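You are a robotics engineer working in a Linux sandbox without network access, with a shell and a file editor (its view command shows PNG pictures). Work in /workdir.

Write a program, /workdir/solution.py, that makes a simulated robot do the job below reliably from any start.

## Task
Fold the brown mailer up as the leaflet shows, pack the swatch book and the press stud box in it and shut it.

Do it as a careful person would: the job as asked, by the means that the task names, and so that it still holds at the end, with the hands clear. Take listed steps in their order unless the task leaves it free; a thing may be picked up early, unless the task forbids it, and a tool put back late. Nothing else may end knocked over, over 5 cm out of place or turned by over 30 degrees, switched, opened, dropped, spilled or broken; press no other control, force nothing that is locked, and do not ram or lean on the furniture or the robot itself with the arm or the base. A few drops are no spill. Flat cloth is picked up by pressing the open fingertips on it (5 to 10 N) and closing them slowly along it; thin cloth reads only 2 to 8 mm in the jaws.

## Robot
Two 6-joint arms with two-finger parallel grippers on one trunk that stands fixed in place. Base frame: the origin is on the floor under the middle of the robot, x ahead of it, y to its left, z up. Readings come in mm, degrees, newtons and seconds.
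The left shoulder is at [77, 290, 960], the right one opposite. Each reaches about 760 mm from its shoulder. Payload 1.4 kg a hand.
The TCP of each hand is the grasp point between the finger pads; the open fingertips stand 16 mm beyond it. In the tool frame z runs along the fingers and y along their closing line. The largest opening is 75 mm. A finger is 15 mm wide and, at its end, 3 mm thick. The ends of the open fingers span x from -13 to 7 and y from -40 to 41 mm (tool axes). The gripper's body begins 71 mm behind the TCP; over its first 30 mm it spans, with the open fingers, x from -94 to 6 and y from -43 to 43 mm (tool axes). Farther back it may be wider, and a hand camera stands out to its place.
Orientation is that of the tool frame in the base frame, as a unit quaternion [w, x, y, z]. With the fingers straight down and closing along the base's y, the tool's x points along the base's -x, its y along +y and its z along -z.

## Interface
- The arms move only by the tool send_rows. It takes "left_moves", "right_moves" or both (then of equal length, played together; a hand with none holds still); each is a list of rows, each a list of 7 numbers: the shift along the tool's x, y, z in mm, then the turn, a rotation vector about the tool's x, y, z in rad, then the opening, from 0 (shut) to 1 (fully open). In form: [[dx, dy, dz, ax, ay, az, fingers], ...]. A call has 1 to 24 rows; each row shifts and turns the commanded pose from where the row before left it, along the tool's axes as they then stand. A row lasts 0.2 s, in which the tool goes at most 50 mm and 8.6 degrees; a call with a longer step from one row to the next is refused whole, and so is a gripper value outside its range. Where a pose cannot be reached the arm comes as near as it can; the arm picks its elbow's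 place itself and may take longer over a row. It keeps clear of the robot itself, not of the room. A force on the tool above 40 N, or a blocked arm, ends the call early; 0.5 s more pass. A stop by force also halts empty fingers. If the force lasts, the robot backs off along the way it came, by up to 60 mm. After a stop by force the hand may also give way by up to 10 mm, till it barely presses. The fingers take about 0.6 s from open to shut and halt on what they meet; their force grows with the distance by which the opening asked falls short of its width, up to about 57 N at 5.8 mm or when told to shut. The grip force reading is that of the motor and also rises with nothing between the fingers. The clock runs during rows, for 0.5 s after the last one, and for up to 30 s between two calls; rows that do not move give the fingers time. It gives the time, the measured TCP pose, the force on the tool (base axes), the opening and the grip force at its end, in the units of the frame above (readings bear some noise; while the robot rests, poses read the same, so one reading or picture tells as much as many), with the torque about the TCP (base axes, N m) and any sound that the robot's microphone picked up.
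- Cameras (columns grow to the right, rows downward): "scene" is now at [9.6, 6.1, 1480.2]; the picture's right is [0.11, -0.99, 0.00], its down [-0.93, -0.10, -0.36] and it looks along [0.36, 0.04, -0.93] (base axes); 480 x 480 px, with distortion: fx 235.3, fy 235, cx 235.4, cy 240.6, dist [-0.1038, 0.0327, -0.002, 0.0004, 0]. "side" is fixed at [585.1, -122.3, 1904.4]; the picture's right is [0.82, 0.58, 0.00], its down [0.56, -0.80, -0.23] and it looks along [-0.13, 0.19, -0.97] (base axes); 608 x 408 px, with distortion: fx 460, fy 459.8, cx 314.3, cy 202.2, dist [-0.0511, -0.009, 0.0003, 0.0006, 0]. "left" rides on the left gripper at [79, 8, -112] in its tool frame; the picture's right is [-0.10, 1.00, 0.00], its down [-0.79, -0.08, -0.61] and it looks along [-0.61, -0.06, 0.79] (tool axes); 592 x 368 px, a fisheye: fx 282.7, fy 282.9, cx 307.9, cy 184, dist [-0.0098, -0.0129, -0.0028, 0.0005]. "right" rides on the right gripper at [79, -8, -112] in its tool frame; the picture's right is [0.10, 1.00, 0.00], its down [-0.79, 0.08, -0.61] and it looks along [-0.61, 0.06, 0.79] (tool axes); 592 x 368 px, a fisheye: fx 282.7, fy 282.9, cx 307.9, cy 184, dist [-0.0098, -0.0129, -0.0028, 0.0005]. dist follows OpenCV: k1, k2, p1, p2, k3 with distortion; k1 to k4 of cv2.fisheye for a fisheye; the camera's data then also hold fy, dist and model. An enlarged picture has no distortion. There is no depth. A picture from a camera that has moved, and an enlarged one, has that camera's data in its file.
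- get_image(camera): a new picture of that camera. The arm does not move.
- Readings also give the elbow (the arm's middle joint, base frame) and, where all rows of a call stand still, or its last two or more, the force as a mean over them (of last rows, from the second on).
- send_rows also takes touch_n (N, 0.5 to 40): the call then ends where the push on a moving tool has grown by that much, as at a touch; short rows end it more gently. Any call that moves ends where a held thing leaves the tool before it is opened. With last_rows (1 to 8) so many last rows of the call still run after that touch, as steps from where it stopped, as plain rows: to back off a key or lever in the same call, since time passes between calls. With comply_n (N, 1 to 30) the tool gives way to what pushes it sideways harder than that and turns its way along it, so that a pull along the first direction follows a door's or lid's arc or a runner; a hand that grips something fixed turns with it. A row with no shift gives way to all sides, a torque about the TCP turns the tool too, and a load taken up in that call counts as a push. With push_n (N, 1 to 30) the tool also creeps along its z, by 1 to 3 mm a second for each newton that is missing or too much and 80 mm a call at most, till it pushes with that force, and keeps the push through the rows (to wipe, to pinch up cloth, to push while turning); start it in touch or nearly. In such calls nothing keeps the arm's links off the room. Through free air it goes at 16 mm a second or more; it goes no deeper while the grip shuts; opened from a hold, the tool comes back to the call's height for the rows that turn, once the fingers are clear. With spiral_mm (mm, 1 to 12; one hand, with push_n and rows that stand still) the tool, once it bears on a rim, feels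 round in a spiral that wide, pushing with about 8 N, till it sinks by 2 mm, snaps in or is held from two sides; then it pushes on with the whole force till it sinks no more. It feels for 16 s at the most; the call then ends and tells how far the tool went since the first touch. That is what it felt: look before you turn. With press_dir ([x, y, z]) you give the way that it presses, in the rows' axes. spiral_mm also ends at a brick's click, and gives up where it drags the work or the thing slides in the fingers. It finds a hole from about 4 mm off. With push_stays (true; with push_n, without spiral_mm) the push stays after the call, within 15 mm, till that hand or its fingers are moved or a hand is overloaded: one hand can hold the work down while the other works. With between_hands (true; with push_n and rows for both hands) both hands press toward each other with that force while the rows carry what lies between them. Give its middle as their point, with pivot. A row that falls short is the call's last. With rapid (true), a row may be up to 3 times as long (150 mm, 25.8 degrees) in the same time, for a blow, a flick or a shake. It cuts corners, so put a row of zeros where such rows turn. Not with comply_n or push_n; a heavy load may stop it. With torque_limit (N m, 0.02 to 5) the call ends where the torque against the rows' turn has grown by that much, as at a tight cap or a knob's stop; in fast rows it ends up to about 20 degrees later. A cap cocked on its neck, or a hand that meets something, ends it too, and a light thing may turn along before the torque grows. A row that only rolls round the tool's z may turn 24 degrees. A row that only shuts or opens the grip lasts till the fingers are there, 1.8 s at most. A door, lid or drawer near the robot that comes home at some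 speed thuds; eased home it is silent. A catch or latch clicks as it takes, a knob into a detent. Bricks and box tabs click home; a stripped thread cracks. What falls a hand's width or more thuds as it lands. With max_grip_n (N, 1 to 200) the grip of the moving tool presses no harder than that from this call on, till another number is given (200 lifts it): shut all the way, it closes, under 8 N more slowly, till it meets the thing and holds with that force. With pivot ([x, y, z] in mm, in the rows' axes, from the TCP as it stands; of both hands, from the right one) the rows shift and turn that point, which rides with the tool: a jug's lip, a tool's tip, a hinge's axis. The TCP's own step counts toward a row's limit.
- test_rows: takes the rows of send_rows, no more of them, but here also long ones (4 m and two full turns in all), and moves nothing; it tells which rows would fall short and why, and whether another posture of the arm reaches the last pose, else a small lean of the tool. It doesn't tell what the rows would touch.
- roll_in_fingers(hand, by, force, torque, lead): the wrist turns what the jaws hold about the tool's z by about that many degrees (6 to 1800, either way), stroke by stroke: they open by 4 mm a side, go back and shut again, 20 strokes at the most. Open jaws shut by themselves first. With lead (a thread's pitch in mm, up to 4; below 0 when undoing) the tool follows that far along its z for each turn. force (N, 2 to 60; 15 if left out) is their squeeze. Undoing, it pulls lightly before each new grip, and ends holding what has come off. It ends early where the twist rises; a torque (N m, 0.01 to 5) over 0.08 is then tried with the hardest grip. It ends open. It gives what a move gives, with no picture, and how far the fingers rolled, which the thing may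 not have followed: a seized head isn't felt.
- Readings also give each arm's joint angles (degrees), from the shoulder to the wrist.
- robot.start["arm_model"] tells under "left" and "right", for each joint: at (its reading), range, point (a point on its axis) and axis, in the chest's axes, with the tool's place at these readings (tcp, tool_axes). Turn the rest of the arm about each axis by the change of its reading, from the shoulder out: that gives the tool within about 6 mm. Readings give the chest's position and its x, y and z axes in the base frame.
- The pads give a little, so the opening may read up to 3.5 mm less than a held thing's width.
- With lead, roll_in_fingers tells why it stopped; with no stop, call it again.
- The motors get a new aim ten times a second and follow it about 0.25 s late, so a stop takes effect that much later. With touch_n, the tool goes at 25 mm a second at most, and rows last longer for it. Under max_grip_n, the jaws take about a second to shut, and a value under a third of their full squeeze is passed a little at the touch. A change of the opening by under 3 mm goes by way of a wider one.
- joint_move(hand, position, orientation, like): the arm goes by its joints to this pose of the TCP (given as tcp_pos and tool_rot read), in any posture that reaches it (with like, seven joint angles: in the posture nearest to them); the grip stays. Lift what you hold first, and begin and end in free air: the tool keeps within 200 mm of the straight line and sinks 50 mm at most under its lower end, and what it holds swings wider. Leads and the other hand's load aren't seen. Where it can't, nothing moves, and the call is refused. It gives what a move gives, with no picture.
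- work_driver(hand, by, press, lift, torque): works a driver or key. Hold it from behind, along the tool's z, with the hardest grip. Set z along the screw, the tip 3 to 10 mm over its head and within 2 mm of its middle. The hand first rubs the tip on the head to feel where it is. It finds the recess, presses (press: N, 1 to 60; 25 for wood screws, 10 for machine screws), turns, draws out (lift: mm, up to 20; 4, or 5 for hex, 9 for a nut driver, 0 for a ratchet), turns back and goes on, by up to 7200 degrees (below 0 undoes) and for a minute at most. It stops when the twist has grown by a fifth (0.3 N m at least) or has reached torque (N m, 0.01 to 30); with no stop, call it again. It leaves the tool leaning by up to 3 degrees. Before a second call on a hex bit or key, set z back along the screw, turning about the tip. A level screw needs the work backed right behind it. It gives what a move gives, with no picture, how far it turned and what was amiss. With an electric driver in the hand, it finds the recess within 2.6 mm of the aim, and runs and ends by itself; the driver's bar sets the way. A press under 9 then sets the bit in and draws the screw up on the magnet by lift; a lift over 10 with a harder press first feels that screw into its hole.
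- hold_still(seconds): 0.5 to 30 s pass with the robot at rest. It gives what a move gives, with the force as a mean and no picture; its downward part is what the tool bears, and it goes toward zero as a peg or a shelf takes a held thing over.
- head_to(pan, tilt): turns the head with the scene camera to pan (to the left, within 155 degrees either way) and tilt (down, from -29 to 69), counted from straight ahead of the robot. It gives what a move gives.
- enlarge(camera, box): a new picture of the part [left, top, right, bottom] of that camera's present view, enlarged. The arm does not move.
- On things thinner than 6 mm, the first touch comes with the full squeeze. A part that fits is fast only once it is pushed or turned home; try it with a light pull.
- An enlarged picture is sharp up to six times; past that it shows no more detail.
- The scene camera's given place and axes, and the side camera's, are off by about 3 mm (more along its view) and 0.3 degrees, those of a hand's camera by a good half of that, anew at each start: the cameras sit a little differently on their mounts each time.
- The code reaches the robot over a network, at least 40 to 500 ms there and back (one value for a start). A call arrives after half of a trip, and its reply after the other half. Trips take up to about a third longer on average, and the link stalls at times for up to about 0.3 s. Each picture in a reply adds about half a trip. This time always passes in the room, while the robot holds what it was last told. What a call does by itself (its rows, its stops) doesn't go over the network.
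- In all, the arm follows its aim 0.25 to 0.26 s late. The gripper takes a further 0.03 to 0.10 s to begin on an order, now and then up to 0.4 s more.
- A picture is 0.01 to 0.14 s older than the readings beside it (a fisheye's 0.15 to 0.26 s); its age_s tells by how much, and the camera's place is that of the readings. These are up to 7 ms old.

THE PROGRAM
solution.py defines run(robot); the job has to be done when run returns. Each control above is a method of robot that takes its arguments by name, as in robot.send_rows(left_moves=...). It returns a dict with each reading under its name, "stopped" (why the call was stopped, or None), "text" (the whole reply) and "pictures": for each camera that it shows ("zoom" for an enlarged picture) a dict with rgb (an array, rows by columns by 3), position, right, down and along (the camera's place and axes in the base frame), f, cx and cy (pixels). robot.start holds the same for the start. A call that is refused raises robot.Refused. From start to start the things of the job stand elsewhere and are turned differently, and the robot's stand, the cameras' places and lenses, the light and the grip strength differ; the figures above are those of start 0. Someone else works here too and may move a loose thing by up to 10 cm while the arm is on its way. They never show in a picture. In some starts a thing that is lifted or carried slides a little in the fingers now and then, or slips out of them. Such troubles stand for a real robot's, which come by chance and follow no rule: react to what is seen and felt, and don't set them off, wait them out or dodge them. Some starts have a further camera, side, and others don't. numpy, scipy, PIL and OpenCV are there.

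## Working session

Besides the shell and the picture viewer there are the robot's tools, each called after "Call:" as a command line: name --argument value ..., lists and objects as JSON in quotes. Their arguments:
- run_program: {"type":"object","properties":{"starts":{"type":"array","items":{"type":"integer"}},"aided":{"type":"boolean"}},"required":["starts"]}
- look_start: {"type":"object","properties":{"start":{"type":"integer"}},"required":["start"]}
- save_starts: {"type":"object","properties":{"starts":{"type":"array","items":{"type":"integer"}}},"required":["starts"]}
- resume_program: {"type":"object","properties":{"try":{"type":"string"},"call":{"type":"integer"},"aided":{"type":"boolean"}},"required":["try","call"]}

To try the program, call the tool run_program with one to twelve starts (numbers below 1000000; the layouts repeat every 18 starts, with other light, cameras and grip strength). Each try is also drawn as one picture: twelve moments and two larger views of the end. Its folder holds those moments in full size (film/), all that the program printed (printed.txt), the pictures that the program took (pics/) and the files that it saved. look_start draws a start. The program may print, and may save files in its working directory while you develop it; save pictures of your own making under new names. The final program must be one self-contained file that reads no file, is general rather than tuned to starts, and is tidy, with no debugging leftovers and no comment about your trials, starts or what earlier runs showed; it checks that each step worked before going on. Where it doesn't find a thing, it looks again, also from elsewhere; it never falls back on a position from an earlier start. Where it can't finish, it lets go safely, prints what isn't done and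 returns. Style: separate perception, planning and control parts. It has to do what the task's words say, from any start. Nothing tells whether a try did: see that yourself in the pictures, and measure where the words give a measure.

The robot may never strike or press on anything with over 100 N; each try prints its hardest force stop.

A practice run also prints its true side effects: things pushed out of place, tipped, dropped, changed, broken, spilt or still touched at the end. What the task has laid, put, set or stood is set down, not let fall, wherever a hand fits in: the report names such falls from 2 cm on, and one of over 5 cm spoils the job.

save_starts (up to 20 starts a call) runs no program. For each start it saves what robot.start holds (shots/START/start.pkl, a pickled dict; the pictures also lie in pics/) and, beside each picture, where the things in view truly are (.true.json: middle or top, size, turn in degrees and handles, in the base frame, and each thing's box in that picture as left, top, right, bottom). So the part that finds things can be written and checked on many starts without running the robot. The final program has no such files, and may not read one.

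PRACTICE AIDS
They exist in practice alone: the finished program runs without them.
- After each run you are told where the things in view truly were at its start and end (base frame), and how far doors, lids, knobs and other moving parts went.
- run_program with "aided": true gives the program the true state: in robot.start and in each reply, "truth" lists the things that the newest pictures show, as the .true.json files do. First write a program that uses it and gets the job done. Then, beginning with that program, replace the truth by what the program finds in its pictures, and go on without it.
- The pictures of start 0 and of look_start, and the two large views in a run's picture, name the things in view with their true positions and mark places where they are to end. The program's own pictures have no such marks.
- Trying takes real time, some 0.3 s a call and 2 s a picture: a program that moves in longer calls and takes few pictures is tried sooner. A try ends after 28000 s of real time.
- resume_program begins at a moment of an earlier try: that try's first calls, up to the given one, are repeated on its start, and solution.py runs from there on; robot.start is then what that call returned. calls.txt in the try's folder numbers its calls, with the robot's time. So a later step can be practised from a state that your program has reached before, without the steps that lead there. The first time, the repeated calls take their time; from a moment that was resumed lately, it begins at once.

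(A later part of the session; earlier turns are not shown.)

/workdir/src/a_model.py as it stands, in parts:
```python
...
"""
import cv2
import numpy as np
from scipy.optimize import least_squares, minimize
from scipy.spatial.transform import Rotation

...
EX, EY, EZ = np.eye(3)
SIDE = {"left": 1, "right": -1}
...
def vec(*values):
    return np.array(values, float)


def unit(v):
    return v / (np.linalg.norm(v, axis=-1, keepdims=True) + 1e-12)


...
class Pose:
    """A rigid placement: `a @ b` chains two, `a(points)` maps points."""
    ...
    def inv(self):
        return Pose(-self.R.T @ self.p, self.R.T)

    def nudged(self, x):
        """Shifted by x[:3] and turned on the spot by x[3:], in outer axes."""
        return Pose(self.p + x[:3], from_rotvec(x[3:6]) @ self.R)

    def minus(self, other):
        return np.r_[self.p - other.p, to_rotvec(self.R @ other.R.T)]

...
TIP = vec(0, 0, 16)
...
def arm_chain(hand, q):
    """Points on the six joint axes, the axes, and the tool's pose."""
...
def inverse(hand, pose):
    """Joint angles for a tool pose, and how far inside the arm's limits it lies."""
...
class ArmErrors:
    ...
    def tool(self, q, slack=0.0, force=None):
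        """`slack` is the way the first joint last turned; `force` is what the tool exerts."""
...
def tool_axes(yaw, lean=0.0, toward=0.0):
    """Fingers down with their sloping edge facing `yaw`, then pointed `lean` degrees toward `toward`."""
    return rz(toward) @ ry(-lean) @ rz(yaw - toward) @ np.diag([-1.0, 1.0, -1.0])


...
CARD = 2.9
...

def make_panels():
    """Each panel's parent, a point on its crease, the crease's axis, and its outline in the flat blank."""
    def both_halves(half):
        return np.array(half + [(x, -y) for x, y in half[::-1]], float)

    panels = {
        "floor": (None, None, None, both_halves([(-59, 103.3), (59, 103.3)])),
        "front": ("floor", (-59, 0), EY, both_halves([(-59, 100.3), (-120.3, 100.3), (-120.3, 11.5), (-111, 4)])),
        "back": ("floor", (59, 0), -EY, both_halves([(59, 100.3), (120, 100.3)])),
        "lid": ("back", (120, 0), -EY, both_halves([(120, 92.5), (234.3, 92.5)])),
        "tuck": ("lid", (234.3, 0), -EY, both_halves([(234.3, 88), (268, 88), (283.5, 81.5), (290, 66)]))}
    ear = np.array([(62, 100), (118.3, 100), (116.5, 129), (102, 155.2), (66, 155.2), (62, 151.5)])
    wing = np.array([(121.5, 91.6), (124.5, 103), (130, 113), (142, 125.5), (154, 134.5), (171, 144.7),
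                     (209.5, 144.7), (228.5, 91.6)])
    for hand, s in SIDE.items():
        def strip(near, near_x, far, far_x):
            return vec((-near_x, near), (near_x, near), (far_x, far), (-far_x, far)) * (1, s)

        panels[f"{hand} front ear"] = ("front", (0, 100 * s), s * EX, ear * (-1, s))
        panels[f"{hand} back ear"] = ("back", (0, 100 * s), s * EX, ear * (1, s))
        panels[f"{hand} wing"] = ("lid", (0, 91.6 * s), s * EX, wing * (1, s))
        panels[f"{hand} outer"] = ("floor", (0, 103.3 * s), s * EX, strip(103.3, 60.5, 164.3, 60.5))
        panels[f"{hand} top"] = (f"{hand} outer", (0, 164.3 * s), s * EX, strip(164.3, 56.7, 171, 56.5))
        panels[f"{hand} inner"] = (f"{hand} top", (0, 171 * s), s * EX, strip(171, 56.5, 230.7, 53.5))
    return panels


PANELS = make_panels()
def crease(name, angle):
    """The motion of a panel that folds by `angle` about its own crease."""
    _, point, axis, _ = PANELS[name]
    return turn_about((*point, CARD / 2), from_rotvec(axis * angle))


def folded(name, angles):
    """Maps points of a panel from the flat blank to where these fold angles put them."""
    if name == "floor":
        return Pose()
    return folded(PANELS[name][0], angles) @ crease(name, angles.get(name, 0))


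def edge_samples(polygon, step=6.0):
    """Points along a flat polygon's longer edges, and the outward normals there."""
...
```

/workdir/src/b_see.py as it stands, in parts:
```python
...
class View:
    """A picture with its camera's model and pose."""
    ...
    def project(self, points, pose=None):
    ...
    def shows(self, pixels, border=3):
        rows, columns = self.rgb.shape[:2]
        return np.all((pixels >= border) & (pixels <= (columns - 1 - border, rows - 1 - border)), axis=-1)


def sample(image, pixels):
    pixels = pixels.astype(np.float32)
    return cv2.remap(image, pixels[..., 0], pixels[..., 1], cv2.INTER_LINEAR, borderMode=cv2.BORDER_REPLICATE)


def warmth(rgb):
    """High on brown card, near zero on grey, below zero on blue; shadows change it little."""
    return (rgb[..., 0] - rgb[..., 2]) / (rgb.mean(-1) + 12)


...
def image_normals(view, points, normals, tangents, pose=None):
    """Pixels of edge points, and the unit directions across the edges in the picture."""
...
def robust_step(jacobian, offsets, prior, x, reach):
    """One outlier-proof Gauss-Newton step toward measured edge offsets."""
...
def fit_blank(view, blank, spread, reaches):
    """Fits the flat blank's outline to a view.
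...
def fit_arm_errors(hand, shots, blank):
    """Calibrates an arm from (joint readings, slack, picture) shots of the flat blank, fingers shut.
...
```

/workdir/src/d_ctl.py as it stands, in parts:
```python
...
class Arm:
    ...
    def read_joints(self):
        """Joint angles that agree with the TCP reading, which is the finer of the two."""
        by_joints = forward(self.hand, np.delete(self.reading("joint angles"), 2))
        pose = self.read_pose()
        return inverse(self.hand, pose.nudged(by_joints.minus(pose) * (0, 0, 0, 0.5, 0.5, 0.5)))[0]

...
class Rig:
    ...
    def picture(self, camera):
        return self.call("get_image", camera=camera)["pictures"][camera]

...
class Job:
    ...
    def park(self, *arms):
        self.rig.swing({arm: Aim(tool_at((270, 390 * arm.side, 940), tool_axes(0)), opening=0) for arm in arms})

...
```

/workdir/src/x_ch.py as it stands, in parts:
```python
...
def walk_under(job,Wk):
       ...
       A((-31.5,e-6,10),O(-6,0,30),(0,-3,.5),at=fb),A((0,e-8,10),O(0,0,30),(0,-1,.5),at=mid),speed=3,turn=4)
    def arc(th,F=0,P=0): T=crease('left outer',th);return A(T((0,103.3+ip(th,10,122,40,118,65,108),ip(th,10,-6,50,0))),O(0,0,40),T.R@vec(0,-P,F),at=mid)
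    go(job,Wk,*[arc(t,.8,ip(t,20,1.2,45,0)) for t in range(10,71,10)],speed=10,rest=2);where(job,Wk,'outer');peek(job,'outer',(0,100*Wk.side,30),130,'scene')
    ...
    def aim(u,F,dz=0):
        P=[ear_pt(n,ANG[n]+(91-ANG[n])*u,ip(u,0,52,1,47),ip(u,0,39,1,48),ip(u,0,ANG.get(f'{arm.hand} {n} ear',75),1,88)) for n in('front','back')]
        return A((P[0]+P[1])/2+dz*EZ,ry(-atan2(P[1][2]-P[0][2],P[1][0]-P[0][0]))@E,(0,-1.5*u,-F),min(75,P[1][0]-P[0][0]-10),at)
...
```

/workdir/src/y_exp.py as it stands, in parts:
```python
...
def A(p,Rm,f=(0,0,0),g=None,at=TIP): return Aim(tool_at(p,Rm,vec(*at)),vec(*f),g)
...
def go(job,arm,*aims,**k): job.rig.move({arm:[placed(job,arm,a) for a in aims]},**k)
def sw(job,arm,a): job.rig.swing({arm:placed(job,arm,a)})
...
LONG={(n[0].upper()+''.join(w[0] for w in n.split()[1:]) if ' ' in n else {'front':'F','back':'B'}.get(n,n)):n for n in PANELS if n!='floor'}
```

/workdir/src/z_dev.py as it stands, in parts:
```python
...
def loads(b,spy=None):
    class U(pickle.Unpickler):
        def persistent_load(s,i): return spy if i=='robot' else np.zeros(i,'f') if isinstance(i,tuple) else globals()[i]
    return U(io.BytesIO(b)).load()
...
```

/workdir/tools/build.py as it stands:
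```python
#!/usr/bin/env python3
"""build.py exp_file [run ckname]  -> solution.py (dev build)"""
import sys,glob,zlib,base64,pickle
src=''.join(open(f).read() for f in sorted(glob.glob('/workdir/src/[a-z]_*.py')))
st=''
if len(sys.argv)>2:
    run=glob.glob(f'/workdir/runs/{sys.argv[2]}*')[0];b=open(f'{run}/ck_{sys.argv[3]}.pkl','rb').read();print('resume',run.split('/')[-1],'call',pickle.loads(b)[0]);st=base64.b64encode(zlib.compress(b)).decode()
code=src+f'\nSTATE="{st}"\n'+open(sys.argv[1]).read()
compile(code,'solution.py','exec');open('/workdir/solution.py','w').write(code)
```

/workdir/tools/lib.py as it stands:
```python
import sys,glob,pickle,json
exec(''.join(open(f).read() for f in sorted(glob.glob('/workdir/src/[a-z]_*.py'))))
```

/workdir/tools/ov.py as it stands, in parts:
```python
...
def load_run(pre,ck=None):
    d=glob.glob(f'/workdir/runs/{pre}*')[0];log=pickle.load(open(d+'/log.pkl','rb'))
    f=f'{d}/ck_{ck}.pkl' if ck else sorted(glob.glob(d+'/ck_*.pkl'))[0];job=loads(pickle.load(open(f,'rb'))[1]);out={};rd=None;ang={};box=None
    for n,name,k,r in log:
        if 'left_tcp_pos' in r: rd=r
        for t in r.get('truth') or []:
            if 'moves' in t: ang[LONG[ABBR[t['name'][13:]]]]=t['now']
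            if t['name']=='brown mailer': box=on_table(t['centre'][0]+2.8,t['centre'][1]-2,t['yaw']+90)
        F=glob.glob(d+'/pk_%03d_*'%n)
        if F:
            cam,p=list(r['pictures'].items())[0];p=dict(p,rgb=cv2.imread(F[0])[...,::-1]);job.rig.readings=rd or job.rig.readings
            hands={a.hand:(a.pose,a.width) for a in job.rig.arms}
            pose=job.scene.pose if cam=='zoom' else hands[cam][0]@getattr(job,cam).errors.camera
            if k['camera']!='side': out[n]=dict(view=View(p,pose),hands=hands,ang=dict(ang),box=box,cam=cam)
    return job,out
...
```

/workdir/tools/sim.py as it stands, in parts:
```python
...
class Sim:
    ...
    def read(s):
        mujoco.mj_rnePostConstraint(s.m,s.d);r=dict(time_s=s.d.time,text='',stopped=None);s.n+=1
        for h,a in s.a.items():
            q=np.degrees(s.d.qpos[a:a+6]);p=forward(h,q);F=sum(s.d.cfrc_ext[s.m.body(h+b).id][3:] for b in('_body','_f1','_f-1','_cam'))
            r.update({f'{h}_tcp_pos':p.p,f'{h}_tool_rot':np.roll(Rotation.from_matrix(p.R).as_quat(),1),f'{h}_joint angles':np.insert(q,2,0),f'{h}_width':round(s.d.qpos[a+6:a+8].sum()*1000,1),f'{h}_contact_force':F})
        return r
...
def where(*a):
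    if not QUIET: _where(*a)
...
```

View /workdir/pics/m.png

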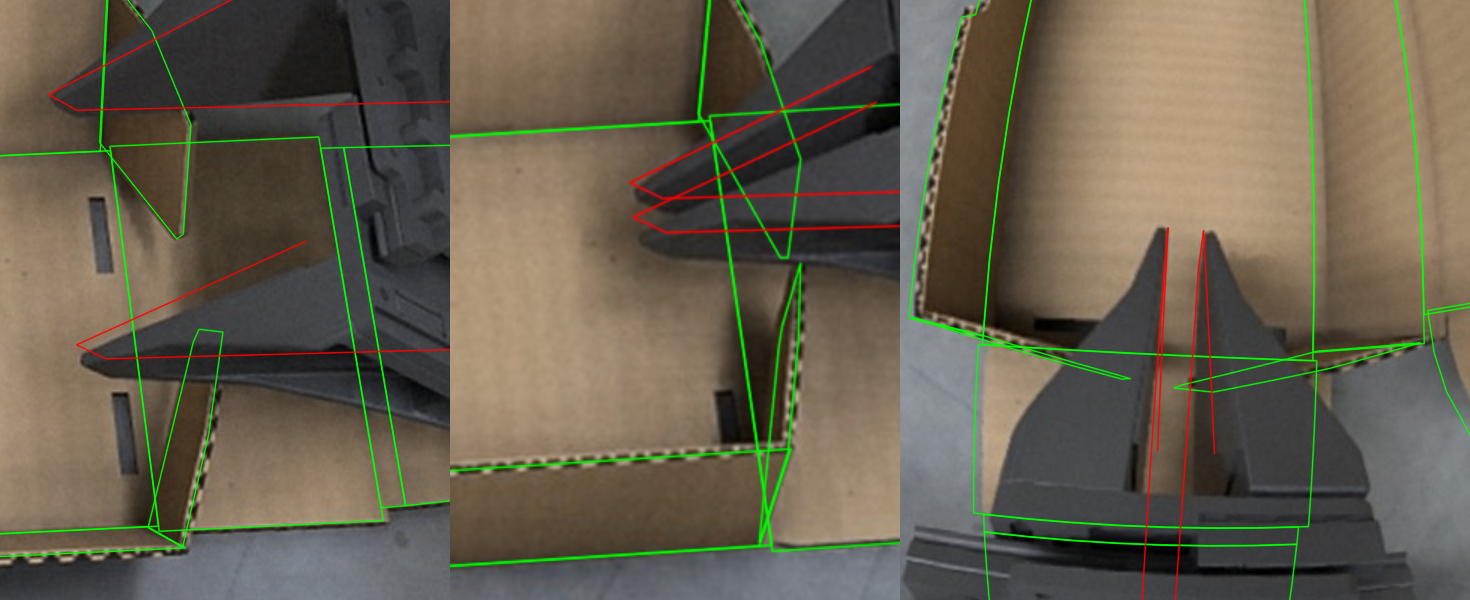

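```bash
cd /workdir && cat >> src/a_model.py <<'E'
def solid(points):
    """The planes of the convex body round the points, padded to a fixed count."""
    planes = np.unique(ConvexHull(points).equations.round(4), axis=0)
    return np.resize(planes, (12, 4))


def placed_solid(planes, pose):
    normals = planes[:, :3] @ pose.R.T
    return np.c_[normals, planes[:, 3] - normals @ pose.p]


def block(low, high):
    return np.array([(x, y, z) for x in (low[0], high[0]) for y in (low[1], high[1]) for z in (low[2], high[2])], float)


def hand_solids(hand, pose, opening, margin=6.0):
    """Generous convex bodies round the fingers, the gripper, its camera, the wrist and the forearm."""
    m, half = margin, opening / 2
    parts = [[(x, k * y, z) for z, back, thick in ((16 + m, -7, 3), (-75, -100, 28))
              for x in (back - m, 7 + m) for y in (half - m, half + thick + m)] for k in (1, -1)]
    parts += [block((-100 - m, -50 - m, -105 - m), (10 + m, 50 + m, -60)), block((-85, -42, -205), (5, 42, -100)),
              block((0, -16, -135), (68, 16, -103))]
    solids = [placed_solid(solid(np.array(part, float)), pose) for part in parts]
    joints, axes, _ = arm_chain(hand, inverse(hand, pose)[0])
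    for a, b in ((joints[4], joints[4] + 100 * SIDE[hand] * axes[4]), (joints[4], joints[3]), (joints[3], joints[2])):
        along = Rotation.align_vectors([b - a, axes[3]], [EZ, EY], [np.inf, 1])[0].as_matrix()
        solids.append(placed_solid(solid(block((-42, -46, -25), (42, 46, np.linalg.norm(b - a) + 15))), Pose(a, along)))
    return solids + [placed_solid(solid(block((62, -30, -142), (104, 30, -98))), pose)]


def family(name):
    """A panel and all that hangs on it."""
    return [name] + [member for child in PANELS if PANELS[child][0] == name for member in family(child)]


def panel_edges(name):
    """Points on a panel's edges, on both its faces, their tangents, and the crease each lies on ('' if cut)."""
    points, normals = edge_samples(PANELS[name][3], 7.0)
    creases = np.full(len(points), "", object)
    for other, (parent, _, _, outline) in PANELS.items():
        if parent == name or other == PANELS[name][0]:
            joined = [cv2.pointPolygonTest(outline.astype(np.float32), tuple(p[:2]), False) > 0 for p in points + normals]
            creases[joined] = other if parent == name else name
    return np.r_[points, points + CARD * EZ], np.tile(np.cross(EZ, normals), (2, 1)), np.tile(creases, 2)


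PANEL_EDGES = {name: panel_edges(name) for name in PANELS}
PANEL_SOLIDS = {name: solid([(x, y, z) for x, y in outline for z in (0, CARD)]) + (0, 0, 0, 0.15)
                for name, (_, _, _, outline) in PANELS.items()}


class Mailer:
    """Where the mailer lies and how far each of its creases is folded."""

    def __init__(self, pose, angles=None):
        self.pose = pose
        self.angles = {name: 0.0 for name in PANELS} | (angles or {})

    def __getitem__(self, name):
        return self.angles[name]

    def changed(self, angles=None, pose=None):
        return Mailer(pose or self.pose, self.angles | (angles or {}))

    def panel(self, name):
        return self.pose @ folded(name, self.angles)

    def solids(self):
        return [placed_solid(PANEL_SOLIDS[name], self.panel(name)) for name in PANELS]

    def corners(self, names=PANELS):
        return np.vstack([self.panel(name)(np.pad(PANELS[name][3], ((0, 0), (0, 1)))) for name in names])


E
sed -i 's/^from scipy.spatial.transform import Rotation/from scipy.spatial import ConvexHull\nfrom scipy.spatial.transform import Rotation/' src/a_model.py
cat > src/c_track.py <<'E'
def first_hit(eye, points, solids):
    """How far along the sight line to each point the first solid lies: 1 at the point, infinite for none."""
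    if not solids:
        return np.full(len(points), np.inf)
    planes = np.array(solids, np.float32).transpose(1, 0, 2)
    slope = planes[..., :3] @ (points - eye).T.astype(np.float32) + 1e-9
    crossing = -(planes[..., :3] @ eye.astype(np.float32) + planes[..., 3])[..., None] / slope
    enter, leave = np.where(slope < 0, crossing, 0).max(0), np.where(slope > 0, crossing, np.inf).min(0)
    return np.where((enter < leave) & (enter > 0), enter, np.inf).min(0)


class MailerFit:
    """Fits the partly folded mailer to the edges in one view; `occluders` are solids that may hide it."""

    def __init__(self, view, occluders=()):
        self.view, self.occluders = view, list(occluders)
        smooth = cv2.GaussianBlur(view.rgb, (0, 0), 0.8)
        warm = warmth(smooth)
        lit = smooth.mean(-1) > 45
        grey, brown = np.percentile(warm[lit], (6, 90))
        card = np.clip(((warm - grey) / max(brown - grey, 0.3) - 0.2) / 0.5, 0, 1)
        self.features = np.dstack([np.log(smooth.mean(-1) + 15), card]).astype(np.float32)

    def edges(self, mailer, names=PANELS, width=3.0):
        """The edge points in sight, their pixels, the ways across them, and whether card lies on either side."""
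        view, eye, solids = self.view, self.view.pose.p, mailer.solids()
        owners, flat, points, tangents = [], [], [], []
        for name in names:
            p, t, creases = PANEL_EDGES[name]
            sharp = np.array([not c or mailer[c] > 25 for c in creases])
            pose = mailer.panel(name)
            owners += [name] * sharp.sum()
            flat.append(p[sharp]), points.append(pose(p[sharp])), tangents.append(t[sharp] @ pose.R.T)
        owners, flat, points, tangents = np.array(owners), np.vstack(flat), np.vstack(points), np.vstack(tangents)
        aside = np.cross(unit(points - eye), tangents)
        keep = (first_hit(eye, points, solids + self.occluders) > 1) & view.shows(view.project(points), 6)
        owners, flat, points, tangents, aside = owners[keep], flat[keep], points[keep], tangents[keep], aside[keep]
        pixels, across = image_normals(view, points, unit(aside), tangents)
        step = unit(aside) * (width * np.linalg.norm(points - eye, axis=1) / view.data["f"])[:, None]
        card = np.stack([np.isfinite(first_hit(eye, points + k * step, solids)) for k in (-1, 1)], -1)
        return SimpleNamespace(owners=owners, flat=flat, points=points, pixels=pixels, across=across, card=card,
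                               width=width, weight=np.linalg.norm(aside, axis=1))

    def support(self, edges, pixels):
        """How well the picture bears out each edge point if it lay at `pixels`: up to 1, below 0 if not."""
        if not len(edges.points):
            return np.zeros(pixels.shape[:-1])
        grid = pixels.reshape(-1, len(edges.points), 2)
        left, before, after, right = (sample(self.features, grid + k * edges.width * edges.across)
                                      for k in (-1, -1 / 3, 1 / 3, 1))
        wrong = np.abs(left[..., 1] - edges.card[:, 0]) + np.abs(right[..., 1] - edges.card[:, 1])
        outline = np.diff(edges.card.astype(int))[:, 0]
        step = after - before
        contrast = np.where(outline, 1.5 * outline * step[..., 1], 0.9 * np.tanh(np.abs(step[..., 0]) / 0.2))
        return np.clip(contrast - 0.2 - 0.6 * wrong, -0.8, 1.3).reshape(pixels.shape[:-1])

    def slide(self, mailer, reach, turn, names=PANELS):
        """The best place on a grid of shifts and turns along the table."""
        scale = self.view.data["f"] / np.linalg.norm(mailer.pose.p - self.view.pose.p)
        edges = self.edges(mailer, names, max(3.0, 0.4 * reach * scale))
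        local = mailer.pose.inv()(edges.points)
        shifts = np.linspace(-reach, reach, 13)
        poses = [mailer.pose.nudged(vec(x, y, 0, 0, 0, a)) for x in shifts for y in shifts
                 for a in np.linspace(-turn, turn, 9)]
        scores = self.support(edges, self.view.project(np.array([pose(local) for pose in poses]))) @ edges.weight
        return mailer.changed(pose=poses[scores.argmax()])

    def scan(self, mailer, name, low, high):
        """The best angle of one crease."""
        angles = np.arange(low, high + 0.1, 0.75 if len(family(name)) > 3 else 1.25)
        scores = []
        for angle in angles:
            edges = self.edges(mailer.changed({name: angle}), family(name))
            scores.append(self.support(edges, edges.pixels) @ edges.weight - 0.03 * abs(angle - mailer[name]))
        return mailer.changed({name: angles[np.argmax(scores)]})

    def refine(self, mailer, spread, creases):
        """Settles the pose (within `spread`) and the angles of `creases` on the nearest edges."""
        def varied(x):
            return mailer.changed({name: mailer[name] + a for name, a in zip(creases, x[6:])}, mailer.pose.nudged(x))

        def pixels_at(x):
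            state, points = varied(x), np.zeros_like(edges.flat)
            for name in set(edges.owners):
                points[edges.owners == name] = state.panel(name)(edges.flat[edges.owners == name])
            return self.view.project(points)

        x = np.zeros(6 + len(creases))
        prior = np.diag(1 / np.square(np.r_[spread, np.full(len(creases), 2.0)]))
        for reach in (4, 2.5, 1.5):
            edges = self.edges(varied(x))
            if len(edges.points) < 20:
                break
            steps = np.arange(-reach, reach + 0.1, 0.25)
            scores = self.support(edges, edges.pixels + steps[:, None, None] * edges.across)
            best = (scores - 0.02 * steps[:, None] ** 2).argmax(0)
            found = (scores.max(0) > 0.25) & (best > 0) & (best < len(steps) - 1)
            jacobian = np.stack([((pixels_at(x + 0.01 * e) - edges.pixels) * edges.across).sum(1) / 0.01
                                 for e in np.eye(len(x))], 1)
            x = x + robust_step(jacobian[found], steps[best][found], prior, x, reach)[0]
        return varied(x)

    def agreement(self, mailer, names=PANELS):
        """The share of these panels' edge points in sight that the picture bears out, and their count."""
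        edges = self.edges(mailer, names)
        scores = self.support(edges, edges.pixels + vec(-1, 0, 1)[:, None, None] * edges.across).max(0)
        return (scores > 0.1).sum() / max(len(scores), 1), len(scores)

    def follow(self, mailer, ranges):
        """Finds the mailer near its last state; `ranges` bounds the creases that may have changed much."""
        changing = {member for name in ranges for member in family(name)}
        steady = [name for name in PANELS if name not in changing]
        mailer = self.slide(self.slide(mailer, 24, 8, steady), 5, 2, steady)
        for name, (low, high) in ranges.items():
            mailer = self.scan(mailer, name, low, high)
        return self.refine(mailer, (3, 3, 0.01, 0.001, 0.001, 1), list(PANELS)[1:])


E
sed -i 's/^import cv2/from types import SimpleNamespace\n\nimport cv2/' src/a_model.py
cat > /tmp/o2.py <<'E'
exec(open('/workdir/tools/ov.py').read())
import time
rng=np.random.default_rng(0);SH={v:k for k,v in LONG.items()}
for run in('026','027','028','029'):
  job,D=load_run(run)
  for n,d in D.items():
    if d['cam']!='zoom' or d['box'] is None: continue
    T=Mailer(d['box'],({'front':61,'back':64} if run>'026' else {})|d['ang']);t=time.time()
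    free=[k for k in PANELS if T[k]>12];g=T.changed({k:T[k]+rng.normal(0,6) for k in free},T.pose.nudged(rng.normal(0,1,6)*(6,6,0,0,0,2)))
    f=MailerFit(d['view'],[s for h,(p,w) in d['hands'].items() for s in hand_solids(h,p,w)])
    m=f.follow(g,{k:(g[k]-22,g[k]+22) for k in free})
    print(run,n,m.pose.minus(T.pose)[[0,1,5]],'%.2f %d'%f.agreement(m),'%.1fs'%(time.time()-t),' '.join(f'{SH[k]}:{T[k]:.0f}{m[k]-T[k]:+.0f}' for k in SH if abs(m[k]-T[k])>2.5))
E
python3 /tmp/o2.py
```

```text
026 89 [-0.6 -2.1  0.2] 0.97 253 0.4s 
026 109 [-1.  -1.1  0. ] 0.94 348 0.6s Rbe:18-10
026 117 [-1.1 -1.5 -0.1] 0.85 358 0.5s F:68+3
026 127 [-0.8 -2.4 -0.2] 0.93 108 0.5s B:62-9
026 132 [-4.4  3.9  1. ] 0.93 71 0.5s B:62+5 Rbe:74-3
026 141 [-0.4  1.7 -0.1] 0.92 234 0.7s Rfe:74+4 Rbe:74+9
026 145 [-1.3  0.1 -0.6] 0.90 84 0.6s B:65+11 Rfe:74+3 Rbe:74+5
026 150 [-19.    5.6  -8.4] 0.37 79 0.7s F:61+19 B:65+7 Lbe:73+8 Rfe:74+4 Rbe:74-13
026 152 [-0.7  1.8 -0.3] 0.96 257 0.8s F:61-3 Lfe:75+3 Rbe:74-3
026 161 [-22.9 -27.5  -8.7] 0.15 156 0.8s F:61+17 B:64+21 Lfe:90-7 Lbe:90-9 Lo:90+19 Rfe:73-4
026 163 [-41.9 -26.6  -9.5] 0.18 163 0.8s F:61+27 B:64+13 Lfe:75-28 Lbe:73-14 Lo:43+3 Rfe:73-4 Rbe:73+4
027 164 [-1.4 -0.1  0.1] 0.92 282 0.9s Lbe:73-6 Rfe:73+6 Rbe:73+5
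027 169 [-20.3 -21.8  -9.2] 0.38 87 1.1s F:61+15 B:63-4 Lfe:114+4 Lbe:116-6 Lo:100-20 Li:40-5 Rbe:73+7
027 171 [-29.  -34.4  -9.4] 0.24 78 1.1s F:62+24 Lo:102-32 Lt:31+20 Li:59-4 Rfe:73+7
027 174 [-28.1 -38.   -9.5] 0.26 73 0.9s F:62+20 B:62+13 Lfe:115-3 Lo:102-5 Li:74+19 Rfe:73+11
027 177 [-35.3 -25.6 -11.1] 0.30 56 0.9s F:62+27 Lfe:114+5 Lo:101-26 Lt:13+18 Li:82-11
027 180 [-18.8 -36.8 -11.3] 0.49 53 0.9s F:63+15 Lbe:116-11 Lo:101-27 Li:85+3
027 184 [-28.3 -15.2  -9. ] 0.29 175 1.1s F:63+18 B:64+11 Lfe:75-15 Lo:54-4 Lt:20-15 Li:46-8 Rbe:73+9
028 158 [-24.5 -31.5 -11. ] 0.12 161 0.8s F:61+18 B:64-8 Lfe:75-13 Lbe:76+14 Lo:64+16 Rfe:74-12 Rbe:74-3
028 162 [ 0.8 -0.6 -0.5] 0.90 364 0.9s Lbe:73-3 Lo:30-9
028 166 [-0.4 -6.  -0.1] 0.82 123 0.8s B:64+18 Lfe:75+11 Rfe:73+11
028 168 [ 2.   8.5 -1.1] 0.89 98 0.8s F:68-3 B:64+10 Lbe:71-4 Lo:13+15 Rfe:61-11 Rbe:69-11
028 174 [-29.  -28.4  -9.1] 0.23 56 0.7s F:69-22 B:70+5 Lfe:75+16 Lbe:71+7 Lo:12-9 Rfe:61-8 Rbe:69-5
028 176 [-32.6 -24.4  -8.6] 0.19 37 0.7s F:69-21 Lfe:70-19 Lbe:71-17 Lo:13+6 Rfe:61-6 Rbe:69-6
028 179 [-12.5 -24.4  -6.6] 0.45 67 0.7s F:68+7 B:69+3 Lfe:70-3 Rfe:61-7 Rbe:69+5
028 182 [-15.9 -22.6  -7.7] 0.42 65 0.7s F:68+8 B:69-4 Lfe:70+5 Lbe:71+3
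028 185 [-14.3 -11.   -5. ] 0.35 52 0.7s F:67+10 B:66+4 Lfe:85+3 Lbe:71-3 Rfe:61-6
028 189 [-1.6  4.2 -1. ] 0.84 161 0.7s B:66+10 Lfe:76-9 Rfe:61+3
028 191 [-1.5  1.4  0.4] 0.92 371 0.8s Lfe:75+3 Rbe:69-5
029 163 [ 0.8 -1.6 -0.5] 0.87 316 0.9s Lfe:75-5 Lbe:73-11 Lo:30-8 Rfe:74+6 Rbe:74-8
029 167 [ 1.3 -5.7 -0.7] 0.85 91 0.8s B:64+9 Lfe:75+5 Lbe:73+3 Rfe:73+13 Rbe:74+7
029 169 [ 2.4 16.2 -1. ] 0.48 191 0.9s F:88-22 B:77-26 Lfe:75+17 Lbe:73+21 Lo:24-17 Rfe:77-6 Rbe:75-7
029 176 [-37.6 -16.4  -7.8] 0.15 71 0.9s F:89+18 B:77+3 Lbe:98+10 Lo:90-11 Li:32+3 Rbe:74+4
029 178 [-24.5 -23.5  -7.6] 0.26 61 0.9s F:90+19 Lbe:89+7 Lo:89-23 Lt:45-7 Li:108-4
029 181 [-23.  -25.3  -7.1] 0.30 60 0.9s F:91+18 B:78+12 Lbe:90-6 Lo:90-17 Lt:54+6 Li:123-6 Rfe:70+12 Rbe:67-5
029 185 [-27.8 -25.7  -8.3] 0.12 213 1.0s F:92+21 B:77-3 Lfe:89+5 Lbe:89+7 Lo:86+27 Lt:42+31 Li:87+24 Rfe:69+8 Rbe:65-3
029 187 [-0.8 -2.3  0.1] 0.86 360 1.1s Lfe:89-27 Lbe:89-5 Lo:51-7 Lt:33+5 Li:69+4 Rfe:72+5 Rbe:66+3
```

```bash
cd /workdir && cat >> tools/ov.py <<'E'
def dots(f,m,k=2):
    im=cv2.resize(f.view.rgb.astype(np.uint8)[...,::-1],None,fx=k,fy=k,interpolation=cv2.INTER_CUBIC);e=f.edges(m);s=f.support(e,e.pixels)
    for p,v in zip(e.pixels,s): cv2.circle(im,np.int32((p*k+(k-1)/2)*16),20,(0,255,0) if v>.1 else (0,255,255) if v>-.3 else (0,0,255),-1,cv2.LINE_AA,4)
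    return im
SH={v:k for k,v in LONG.items()}
E
cat > /tmp/o3.py <<'E'
exec(open('/workdir/tools/ov.py').read())
job,D=load_run('029');d=D[163]
T=Mailer(d['box'],{'front':61,'back':64,'lid':4}|d['ang']);f=MailerFit(d['view'],[s for h,(p,w) in d['hands'].items() for s in hand_solids(h,p,w)])
m=f.refine(T,(3,3,.01,.001,.001,1),list(PANELS)[1:]);print(m.pose.minus(T.pose),{SH[k]:round(m[k]) for k in SH})
for n in('left outer','left back ear','right front ear'):
    print(n,[ (lambda e:round(f.support(e,e.pixels)@e.weight))(f.edges(m.changed({n:T[n]+a}),family(n))) for a in range(-14,15,2)])
cv2.imwrite('/workdir/pics/m.png',dots(f,m,3)[80:900,150:1300])
E
python3 /tmp/o3.py
```

```text
[-0.3  1.1  0.  -0.  -0.  -0.1] {'F': 60, 'B': 63, 'lid': 4, 'tuck': 1, 'Lfe': 76, 'Lbe': 73, 'Lw': 1, 'Lo': 28, 'Lt': 1, 'Li': 1, 'Rfe': 73, 'Rbe': 74, 'Rw': 1, 'Ro': -1, 'Rt': 1, 'Ri': 1}
left outer [-24, -20, -14, -7, 5, 17, 28, 20, 2, -15, -27, -33, -39, -40, -41]
left back ear [-4, -3, -1, 2, 5, 6, 7, 7, 4, -1, -5, -6, -6, -6, -6]
right front ear [1, 1, 1, 2, 3, 6, 9, 9, 5, 6, 4, 4, 5, 5, 3]
```

View /workdir/pics/m.png

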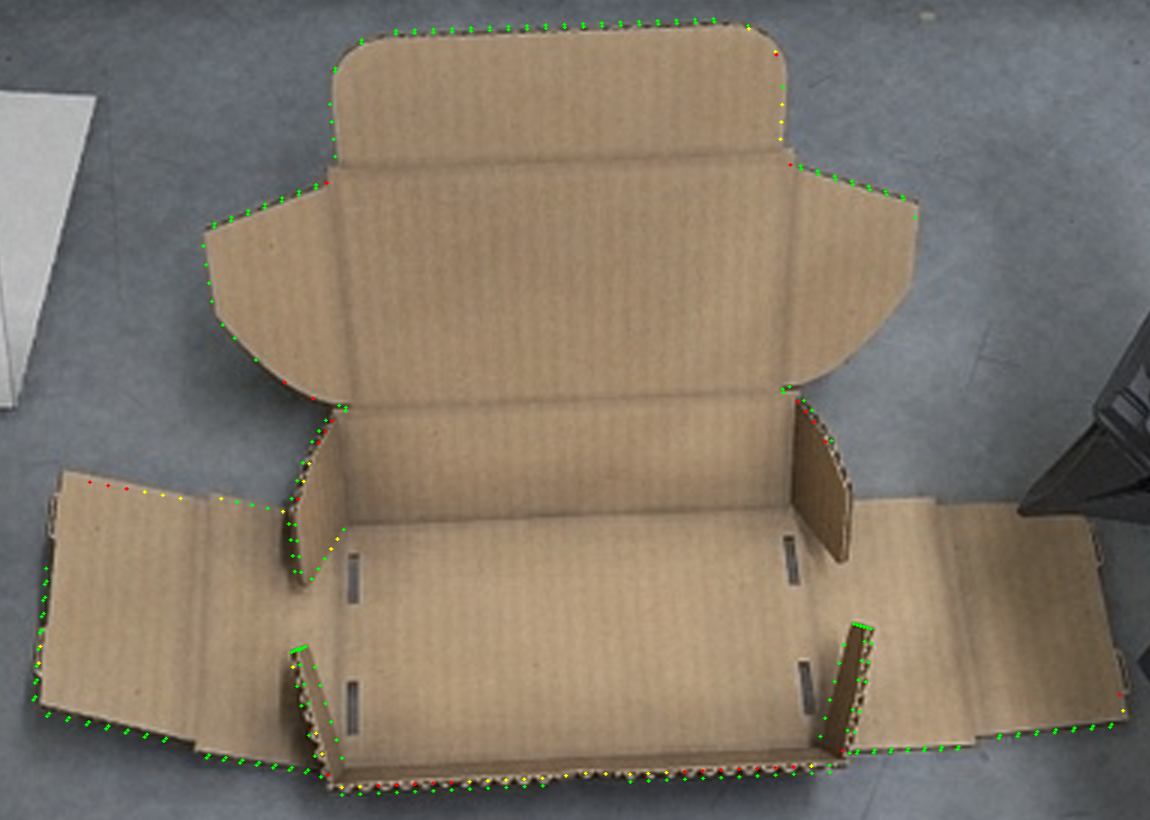

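```bash
cd /workdir && python3 - <<'E'
s=open('src/a_model.py').read()
s=s.replace('''edge_samples(PANELS[name][3], 7.0)
''','''edge_samples(PANELS[name][3], 3.5 if "ear" in name else 6.0)
    if name == "floor":
        slots = [edge_samples(SLOT * (x, y), 4.0) for x in (1, -1) for y in (1, -1)]
        points, normals = (np.vstack(part) for part in zip((points, normals), *slots))
''').replace("def make_panels","SLOT = vec((19, 94.5), (44, 94.5), (44, 99), (19, 99))\n\n\ndef make_panels").replace("float)\n\n\nSLOT","float)\nSLOT")
open('src/a_model.py','w').write(s)
s=open('src/c_track.py').read()
s=s.replace('''        card = np.stack([np.isfinite(first_hit(eye, points + k * step, solids)) for k in (-1, 1)], -1)
''','''
        def card_at(targets):
            depth = first_hit(eye, targets, solids)
            hit = np.abs(mailer.pose.inv()(eye + np.minimum(depth, 9)[:, None] * (targets - eye)))
            return np.isfinite(depth) & ~np.all((hit > (*SLOT[0], 0)) & (hit < (*SLOT[2], CARD)), axis=1)

        card = np.stack([card_at(points - step), card_at(points + step)], -1)
''')
a=s.index("        mailer = self.slide(self.slide")
s=s[:a]+'''        mailer = self.slide(self.slide(mailer, 24, 8, steady), 6, 2, steady)
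        for again in (False, True):
            for name, (low, high) in ranges.items():
                mailer = self.scan(mailer, name, low, high)
            if not again:
                mailer = self.slide(self.slide(mailer, 12, 3), 4, 1)
        return self.refine(mailer, (3, 3, 0.01, 0.001, 0.001, 1), list(PANELS)[1:])


'''
open('src/c_track.py','w').write(s)
s=open('tools/ov.py').read().replace("cam=cam)","cam=cam,file=F[0])").replace("if k['camera']!='side':","if k['camera']!='side' and rd:");open('tools/ov.py','w').write(s)
E
sed -i "s/if d\['cam'\]!='zoom' or d\['box'\] is None: continue/if 'track' not in d['file'] and (run,n)!=('029',169): continue/; s/for run in('026','027','028','029')/for run in('026','027','028','029')*2/" /tmp/o2.py; python3 /tmp/o2.py
```

```text
026 89 [-0.7 -2.1  0.3] 0.92 385 0.9s 
026 109 [-1.2 -1.  -0. ] 0.86 555 1.6s Rbe:18-8
026 117 [-1.1 -1.5 -0.1] 0.81 572 1.2s 
026 141 [-0.3  1.8 -0.2] 0.83 369 1.0s Rbe:74-5
026 152 [-0.4 -0.2 -0.5] 0.87 404 1.3s Rbe:74+9
028 162 [ 0.3  0.5 -0.4] 0.88 587 1.5s Lbe:73-5 Lo:30-5
028 191 [-0.9  0.8  0.4] 0.88 523 1.4s 
029 169 [0.8 0.4 0. ] 0.92 405 1.4s Lo:24-3
029 187 [-0.9 -0.7  0.1] 0.85 532 1.7s Lfe:89-15 Lbe:89+8 Lo:51-6 Lt:33+10
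026 89 [-0.7 -2.   0.3] 0.89 382 0.5s 
026 109 [-1.2 -0.9 -0.1] 0.86 556 1.0s Rbe:18-7
026 117 [-1.1 -1.5 -0.1] 0.81 572 0.9s 
026 141 [-0.4  2.2 -0.2] 0.83 367 1.0s F:61-4 B:62-3 Rbe:74-8
026 152 [-0.5  0.6 -0.3] 0.88 403 1.4s Rbe:74-14
028 162 [ 0.3  0.  -0.4] 0.87 588 1.5s Lbe:73-3 Lo:30-6
028 191 [-0.7  0.7  0.4] 0.88 520 1.3s 
029 169 [0.7 0.6 0.1] 0.89 429 1.3s 
029 187 [-0.9 -0.4  0. ] 0.87 512 1.7s Lfe:89-15 Lbe:89-25 Lo:51-3 Lt:33-5 Li:69+11
```

```bash
cd /workdir && cat > exp/e20.py <<'E'
def experiment(job):
    rig=job.rig;out={}
    for arm in rig.arms:
        out[arm.hand]=S=[]
        for p,E in [((-84,165,30),(0,-6,-90)),((84,165,30),(0,-6,-90)),((92,144,30),(0,52,-90)),((-92,144,30),(0,52,-90)),((-117,45,40),(-90,25,0)),((0,60,60),(-90,0,0)),((0,100,40),(0,33,0)),((120,40,150),(20,72,-70)),
                    ((60,120,40),(85,35,-95)),((-60,120,40),(85,35,-95)),((0,75,60),(90,46,-90)),((0,75,130),(90,46,-90)),((0,240,30),(90,30,-90)),((0,245,30),(80,-4,-90))]:
            sw(job,arm,A(vec(*p)+30*EZ,tool_axes(*E),g=0));go(job,arm,A(p,tool_axes(*E)),rest=2);S.append((arm.read_joints(),arm.way.copy(),rig.picture(arm.hand),arm.aim.pose.p))
        sw(job,arm,A((0,250,120),tool_axes(40)));job.park(arm)
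    pickle.dump(out,open('shots.pkl','wb'))
E
tools/dry.py exp/e20.py 016 canon 2>&1| grep -E "margin|dry|Err"; tools/build.py exp/e20.py 016 canon
```

```text
  File "/workdir/tools/dry.py", line 47, in <module>
    experiment(job);print('dry ok, time',round(job.rig.T))
KeyError: 'pictures'
resume 016_start13 call 58
```

Call:
resume_program --try "016_start13" --call 58

```text
start 13: the program ran to its end; ended at 250 s after 88 calls; force stops 0; side effects: none; picture: runs/030_start13/film.png
truly, at the start (base frame, mm): brown mailer middle [373.0, 2.0, 741.0], turned -81.0 degrees; swatch book middle [355.0, 390.0, 748.0], turned 65.0 degrees; brown mailer inside top [377.0, 2.0, 743.0], turned -81.0 degrees; press stud box middle [308.0, -296.0, 749.0], turned 6.0 degrees; brown mailer left wall top middle [347.0, 168.0, 741.0], turned to 0.0 degrees (shut 90.0, open 0.0); brown mailer left inner wall middle [342.0, 200.0, 741.0], turned to 0.0 degrees (shut 90.0, open 0.0); brown mailer left outer wall middle [353.0, 134.0, 741.0], turned to -0.0 degrees (shut 90.0, open 0.0); brown mailer left back ear middle [441.0, 140.0, 741.0], turned to 0.0 degrees (shut 90.0, open 0.0); brown mailer left front ear middle [267.0, 113.0, 741.0], turned to -0.0 degrees (shut 90.0, open 0.0); brown mailer right front ear middle [305.0, -136.0, 741.0], turned to -0.0 degrees (shut 90.0, open 0.0); brown mailer right outer wall middle [394.0, -131.0, 741.0], turned to -0.0 degrees (shut 90.0, open 0.0); brown mailer right wall top middle [399.0, -164.0, 741.0], turned to 0.0 degrees (shut 90.0, open 0.0); brown mailer front wall middle [285.0, -12.0, 741.0], turned to 0.0 degrees (shut 90.0, open 0.0); brown mailer left lid wing middle [532.0, 142.0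, 741.0], turned to 0.0 degrees (shut 90.0, open 0.0); brown mailer right inner wall middle [404.0, -197.0, 741.0], turned to 0.0 degrees (shut 90.0, open 0.0); brown mailer back wall middle [462.0, 15.0, 741.0], turned to -0.0 degrees (shut 90.0, open 0.0)
truly, at the end (base frame, mm): brown mailer middle [394.0, -3.0, 742.0], turned -88.0 degrees; swatch book middle [355.0, 390.0, 748.0], turned 65.0 degrees; brown mailer inside top [398.0, -3.0, 743.0], turned -88.0 degrees; press stud box middle [308.0, -296.0, 749.0], turned 6.0 degrees; brown mailer right inner wall middle [401.0, -204.0, 742.0], turned to 0.0 degrees (shut 90.0, open 0.0); brown mailer left inner wall middle [386.0, 198.0, 742.0], turned to 0.0 degrees (shut 90.0, open 0.0); brown mailer right wall top middle [400.0, -171.0, 742.0], turned to 0.1 degrees (shut 90.0, open 0.0); brown mailer right front ear middle [310.0, -133.0, 742.0], turned to -0.0 degrees (shut 90.0, open 0.0); brown mailer left wall top middle [387.0, 164.0, 742.0], turned to 0.1 degrees (shut 90.0, open 0.0); brown mailer left front ear middle [301.0, 119.0, 742.0], turned to 0.0 degrees (shut 90.0, open 0.0); brown mailer right outer wall middle [399.0, -137.0, 742.0], turned to -0.0 degrees (shut 90.0, open 0.0); brown mailer left outer wall middle [389.0, 131.0, 742.0], turned to 0.0 degrees (shut 90.0, open 0.0); mailer leaflet middle [619.0, 521.0, 873.0], turned -94.0 degrees; brown mailer right back ear middle [486.0, -126.0, 742.0], turned to 0.0 degrees (shut 90.0, open 0.0); brown mailer left back ear middle [477.0, 126.0, 742.0], turned to 0.1 degrees (shut 90.0, open 0.0); brown mailer front wall middle [304.0, -7.0, 742.0], turned to -0.0 degrees (shut 90.0, open 0.0)
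truly, parts that move: brown mailer left wall top turns from 90 (shut) to 0 (open) degrees: 0 at the start, 0 to 0.1 on the way, 0.1 at the end; brown mailer left inner wall turns from 90 (shut) to 0 (open) degrees: 0 at the start, 0 to 0 on the way, 0 at the end; brown mailer left outer wall turns from 90 (shut) to 0 (open) degrees: -0 at the start, -0 to -0 on the way, 0 at the end; brown mailer left back ear turns from 90 (shut) to 0 (open) degrees: 0 at the start, 0 to 0.1 on the way, 0.1 at the end; brown mailer left front ear turns from 90 (shut) to 0 (open) degrees: -0 at the start, -0 to -0 on the way, 0 at the end; brown mailer right front ear turns from 90 (shut) to 0 (open) degrees: -0 at the start, -0 to -0 on the way, -0 at the end; brown mailer right outer wall turns from 90 (shut) to 0 (open) degrees: -0 at the start, -0 to -0 on the way, -0 at the end; brown mailer right wall top turns from 90 (shut) to 0 (open) degrees: 0 at the start, 0 to 0.1 on the way, 0.1 at the end
```

```bash
cd /workdir && cat > /tmp/c1.py <<'E'
exec(open('/workdir/tools/lib.py').read())
job=loads(pickle.load(open('runs/016_start13/ck_canon.pkl','rb'))[1]);D=pickle.load(open(glob.glob('runs/030*/shots.pkl')[0],'rb'))
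for arm in job.rig.arms:
    S=D[arm.hand];e2,n=fit_arm_errors(arm.hand,[(q,w[0],p) for q,w,p,_ in S],job.box);print(arm.errors.params,'\n',e2.params,n)
    for q,w,pic,_ in S:
        o=[]
        for e in(arm.errors,e2):
            T=e.tool(q,w[0]);seen,_,n=fit_blank(View(pic,T@e.camera),job.box,(25,25,15,4,4,4),(20,12,8,5,3,3));o+=[seen.inv()(T(TIP))-job.box.inv()(T(TIP)),-seen.minus(job.box)[3:]]
        print(q.round(),n,*o)
E
python3 /tmp/c1.py | sed 's/  */ /g'
```

```text
[ 0.4 0.6 -1.5 -1.9 0.8 -3.7 -5.2 -2.4 4.1 0. -0.9 0.3 0.4 -0.1 0.2 0.1 -0. -0. ] 
 [ 0.6 0.2 -0.6 -2.2 0.8 -3.8 -3.8 0.4 5.2 -0.2 -0.8 -0.3 -0.3 -0.2 0.4 0.1 -0. 0.2] 8
[ 27. 29. 116. 41. 94. 32.] 145 [-2.2 -0.2 0.7] [-0. 0.4 -0.2] [-2.4 -4.5 1. ] [0.1 0.2 0.9]
[18. 61. 57. 66. 95. 22.] 78 [-0.1 -1.3 1.1] [-0.1 0.2 -0.1] [-1.6 -2.5 1.4] [0. 0. 0.9]
[ 1. 62. 73. 45. 37. 7.] 89 [ 0.5 -1.5 -1.8] [-0.3 0. -0.2] [-0.1 -2. -1.9] [-0.2 0.1 0.7]
[ 2. 34. 133. 12. 37. 9.] 116 [-2.5 -0.4 -0.8] [-0.1 0.2 -0.1] [-2. -2.8 -1.1] [0.1 0.3 0.8]
[ 63. 27. 122. 22. 111. -24.] 117 [-0.6 6.7 0. ] [ 0.1 0.1 -1.2] [-0.3 1. -0.2] [ 0. -0. -0.2]
[ 39. 45. 80. 58. 89. -46.] 134 [-0.1 4.5 0.2] [ 0.1 0.1 -1.1] [0.6 1.7 0.3] [ 0.2 -0. -0. ]
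[ 35. 24. 125. 5. 108. 35.] 120 [-1. 3. 0.4] [-0. -0.1 -1.2] [-0.7 -0.8 0.4] [-0.1 -0.2 -0.2]
[ 10. 42. 104. -22. 34. 67.] 86 [-0.7 1.4 0.4] [-0.1 -0.4 -1.1] [0.2 0.2 0.2] [-0.1 -0.3 -0.3]
[ 5. 48. 96. 39. 54. 95.] 109 [-0.9 2.4 -0.3] [-0.2 0.1 -1.1] [-0.2 0.6 0.2] [-0.1 0. -0.1]
[ 7. 30. 132. 18. 54. 98.] 107 [-1.7 4.5 0.4] [-0.1 0.2 -1.1] [-0.2 1. 0.5] [-0. 0.2 -0.1]
[ 10. 37. 121. 13. 44. 110.] 127 [-2.2 3.7 -0.6] [-0.1 -0.2 -1.2] [-0.4 0.8 -0.4] [-0. -0.2 -0.2]
[ 10. 25. 119. 27. 44. 110.] 149 [-1.2 4. -1. ] [-0.2 -0.3 -1. ] [ 0.2 1. -0.2] [-0.1 -0.2 -0.1]
[-12. 38. 115. 37. 60. 81.] 78 [0.9 1.8 0.3] [ 0.5 0. -1.1] [0.6 0.2 0.8] [ 0.6 -0. -0.1]
[ 4. 30. 114. 39. 93. 88.] 50 [1.3 2. 0. ] [-0.1 0.4 -1.3] [ 0.9 -0.8 0.7] [ 0. 0.1 -0.3]
[ 0.3 0.3 -0.1 -1.3 2.1 -0.2 0.1 1.4 6.8 0.1 -1.1 0.2 -0.3 0.7 1.4 -0.1 -0.3 0. ] 
 [-0. -0. 0.3 -1.4 2.4 -0.2 -2.6 7. 7.7 0.3 -1. -0.9 -0.9 0.6 2. -0.2 -0.2 -0.2] 10
[ 26. 29. 116. 39. 93. 26.] 115 [-6.7 5.7 0.2] [-0. 0.3 -1.2] [-0.6 0.6 0.4] [-0.1 0.1 -0.1]
[18. 61. 57. 65. 94. 18.] 72 [-5.3 2.4 0.9] [ 0. 0.3 -1.2] [0.3 0.9 1. ] [-0.1 0. -0. ]
[ 1. 64. 69. 48. 36. 0.] 90 [-4.6 2.1 -0.4] [ 0.2 0.2 -1.2] [ 0.7 -0.4 -0.3] [ 0.1 0.1 -0.1]
[ 1. 35. 130. 15. 36. 2.] 123 [-7.4 7. -0.2] [ 0.2 0.2 -1.1] [-1.4 0.2 -0.4] [ 0.1 0.2 -0. ]
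[ 64. 26. 124. 20. 109. -29.] 117 [-3.4 3.8 0.8] [-0.1 0.1 -0.9] [-0.7 -1.5 0.3] [0. 0.1 0.4]
[ 39. 44. 81. 56. 87. -51.] 129 [-3.1 2.1 -0.1] [-0.1 0.1 -1.3] [ 0.6 -1. -0.4] [-0. 0. -0.2]
[ 35. 24. 125. 4. 106. 31.] 115 [-4.1 4.2 0.4] [-0. -0.1 -1.2] [0. 1.3 0.3] [-0. -0.2 0. ]
[ 10. 43. 102. -21. 32. 62.] 90 [-2.4 1.5 1.2] [ 0.1 -0.5 -1.3] [0. 0.2 0.8] [ 0. -0.5 0. ]
[ 5. 49. 93. 40. 53. 90.] 102 [-5.7 2.5 -0.5] [ 0.2 0.2 -1.2] [-0.4 -0. 0.1] [ 0.1 0.2 -0. ]
[ 7. 31. 129. 20. 53. 92.] 78 [-6.1 5.5 0.7] [ 0.2 0.5 -1.1] [-0.5 0.3 1.3] [0. 0.5 0.1]
[ 10. 38. 119. 14. 43. 104.] 125 [-4.4 3.4 -0.7] [ 0.1 -0. -1.2] [-0.1 -0.5 -0.2] [-0. 0. 0.]
[ 10. 27. 116. 28. 42. 104.] 153 [-4.1 3.4 -0.6] [ 0.2 -0.1 -1.2] [ 0.1 -0.1 0.1] [-0. -0. 0.1]
[-12. 40. 111. 38. 59. 75.] 79 [-7.9 4.5 0.2] [-0.4 0.1 -1.3] [0.5 0.2 1.2] [-0.6 0.1 -0.2]
[ 3. 31. 112. 38. 92. 83.] 55 [-8. 4.3 0.4] [ 0. 1. -1.2] [0.5 1.1 1.2] [-0.1 0.9 -0.1]
```

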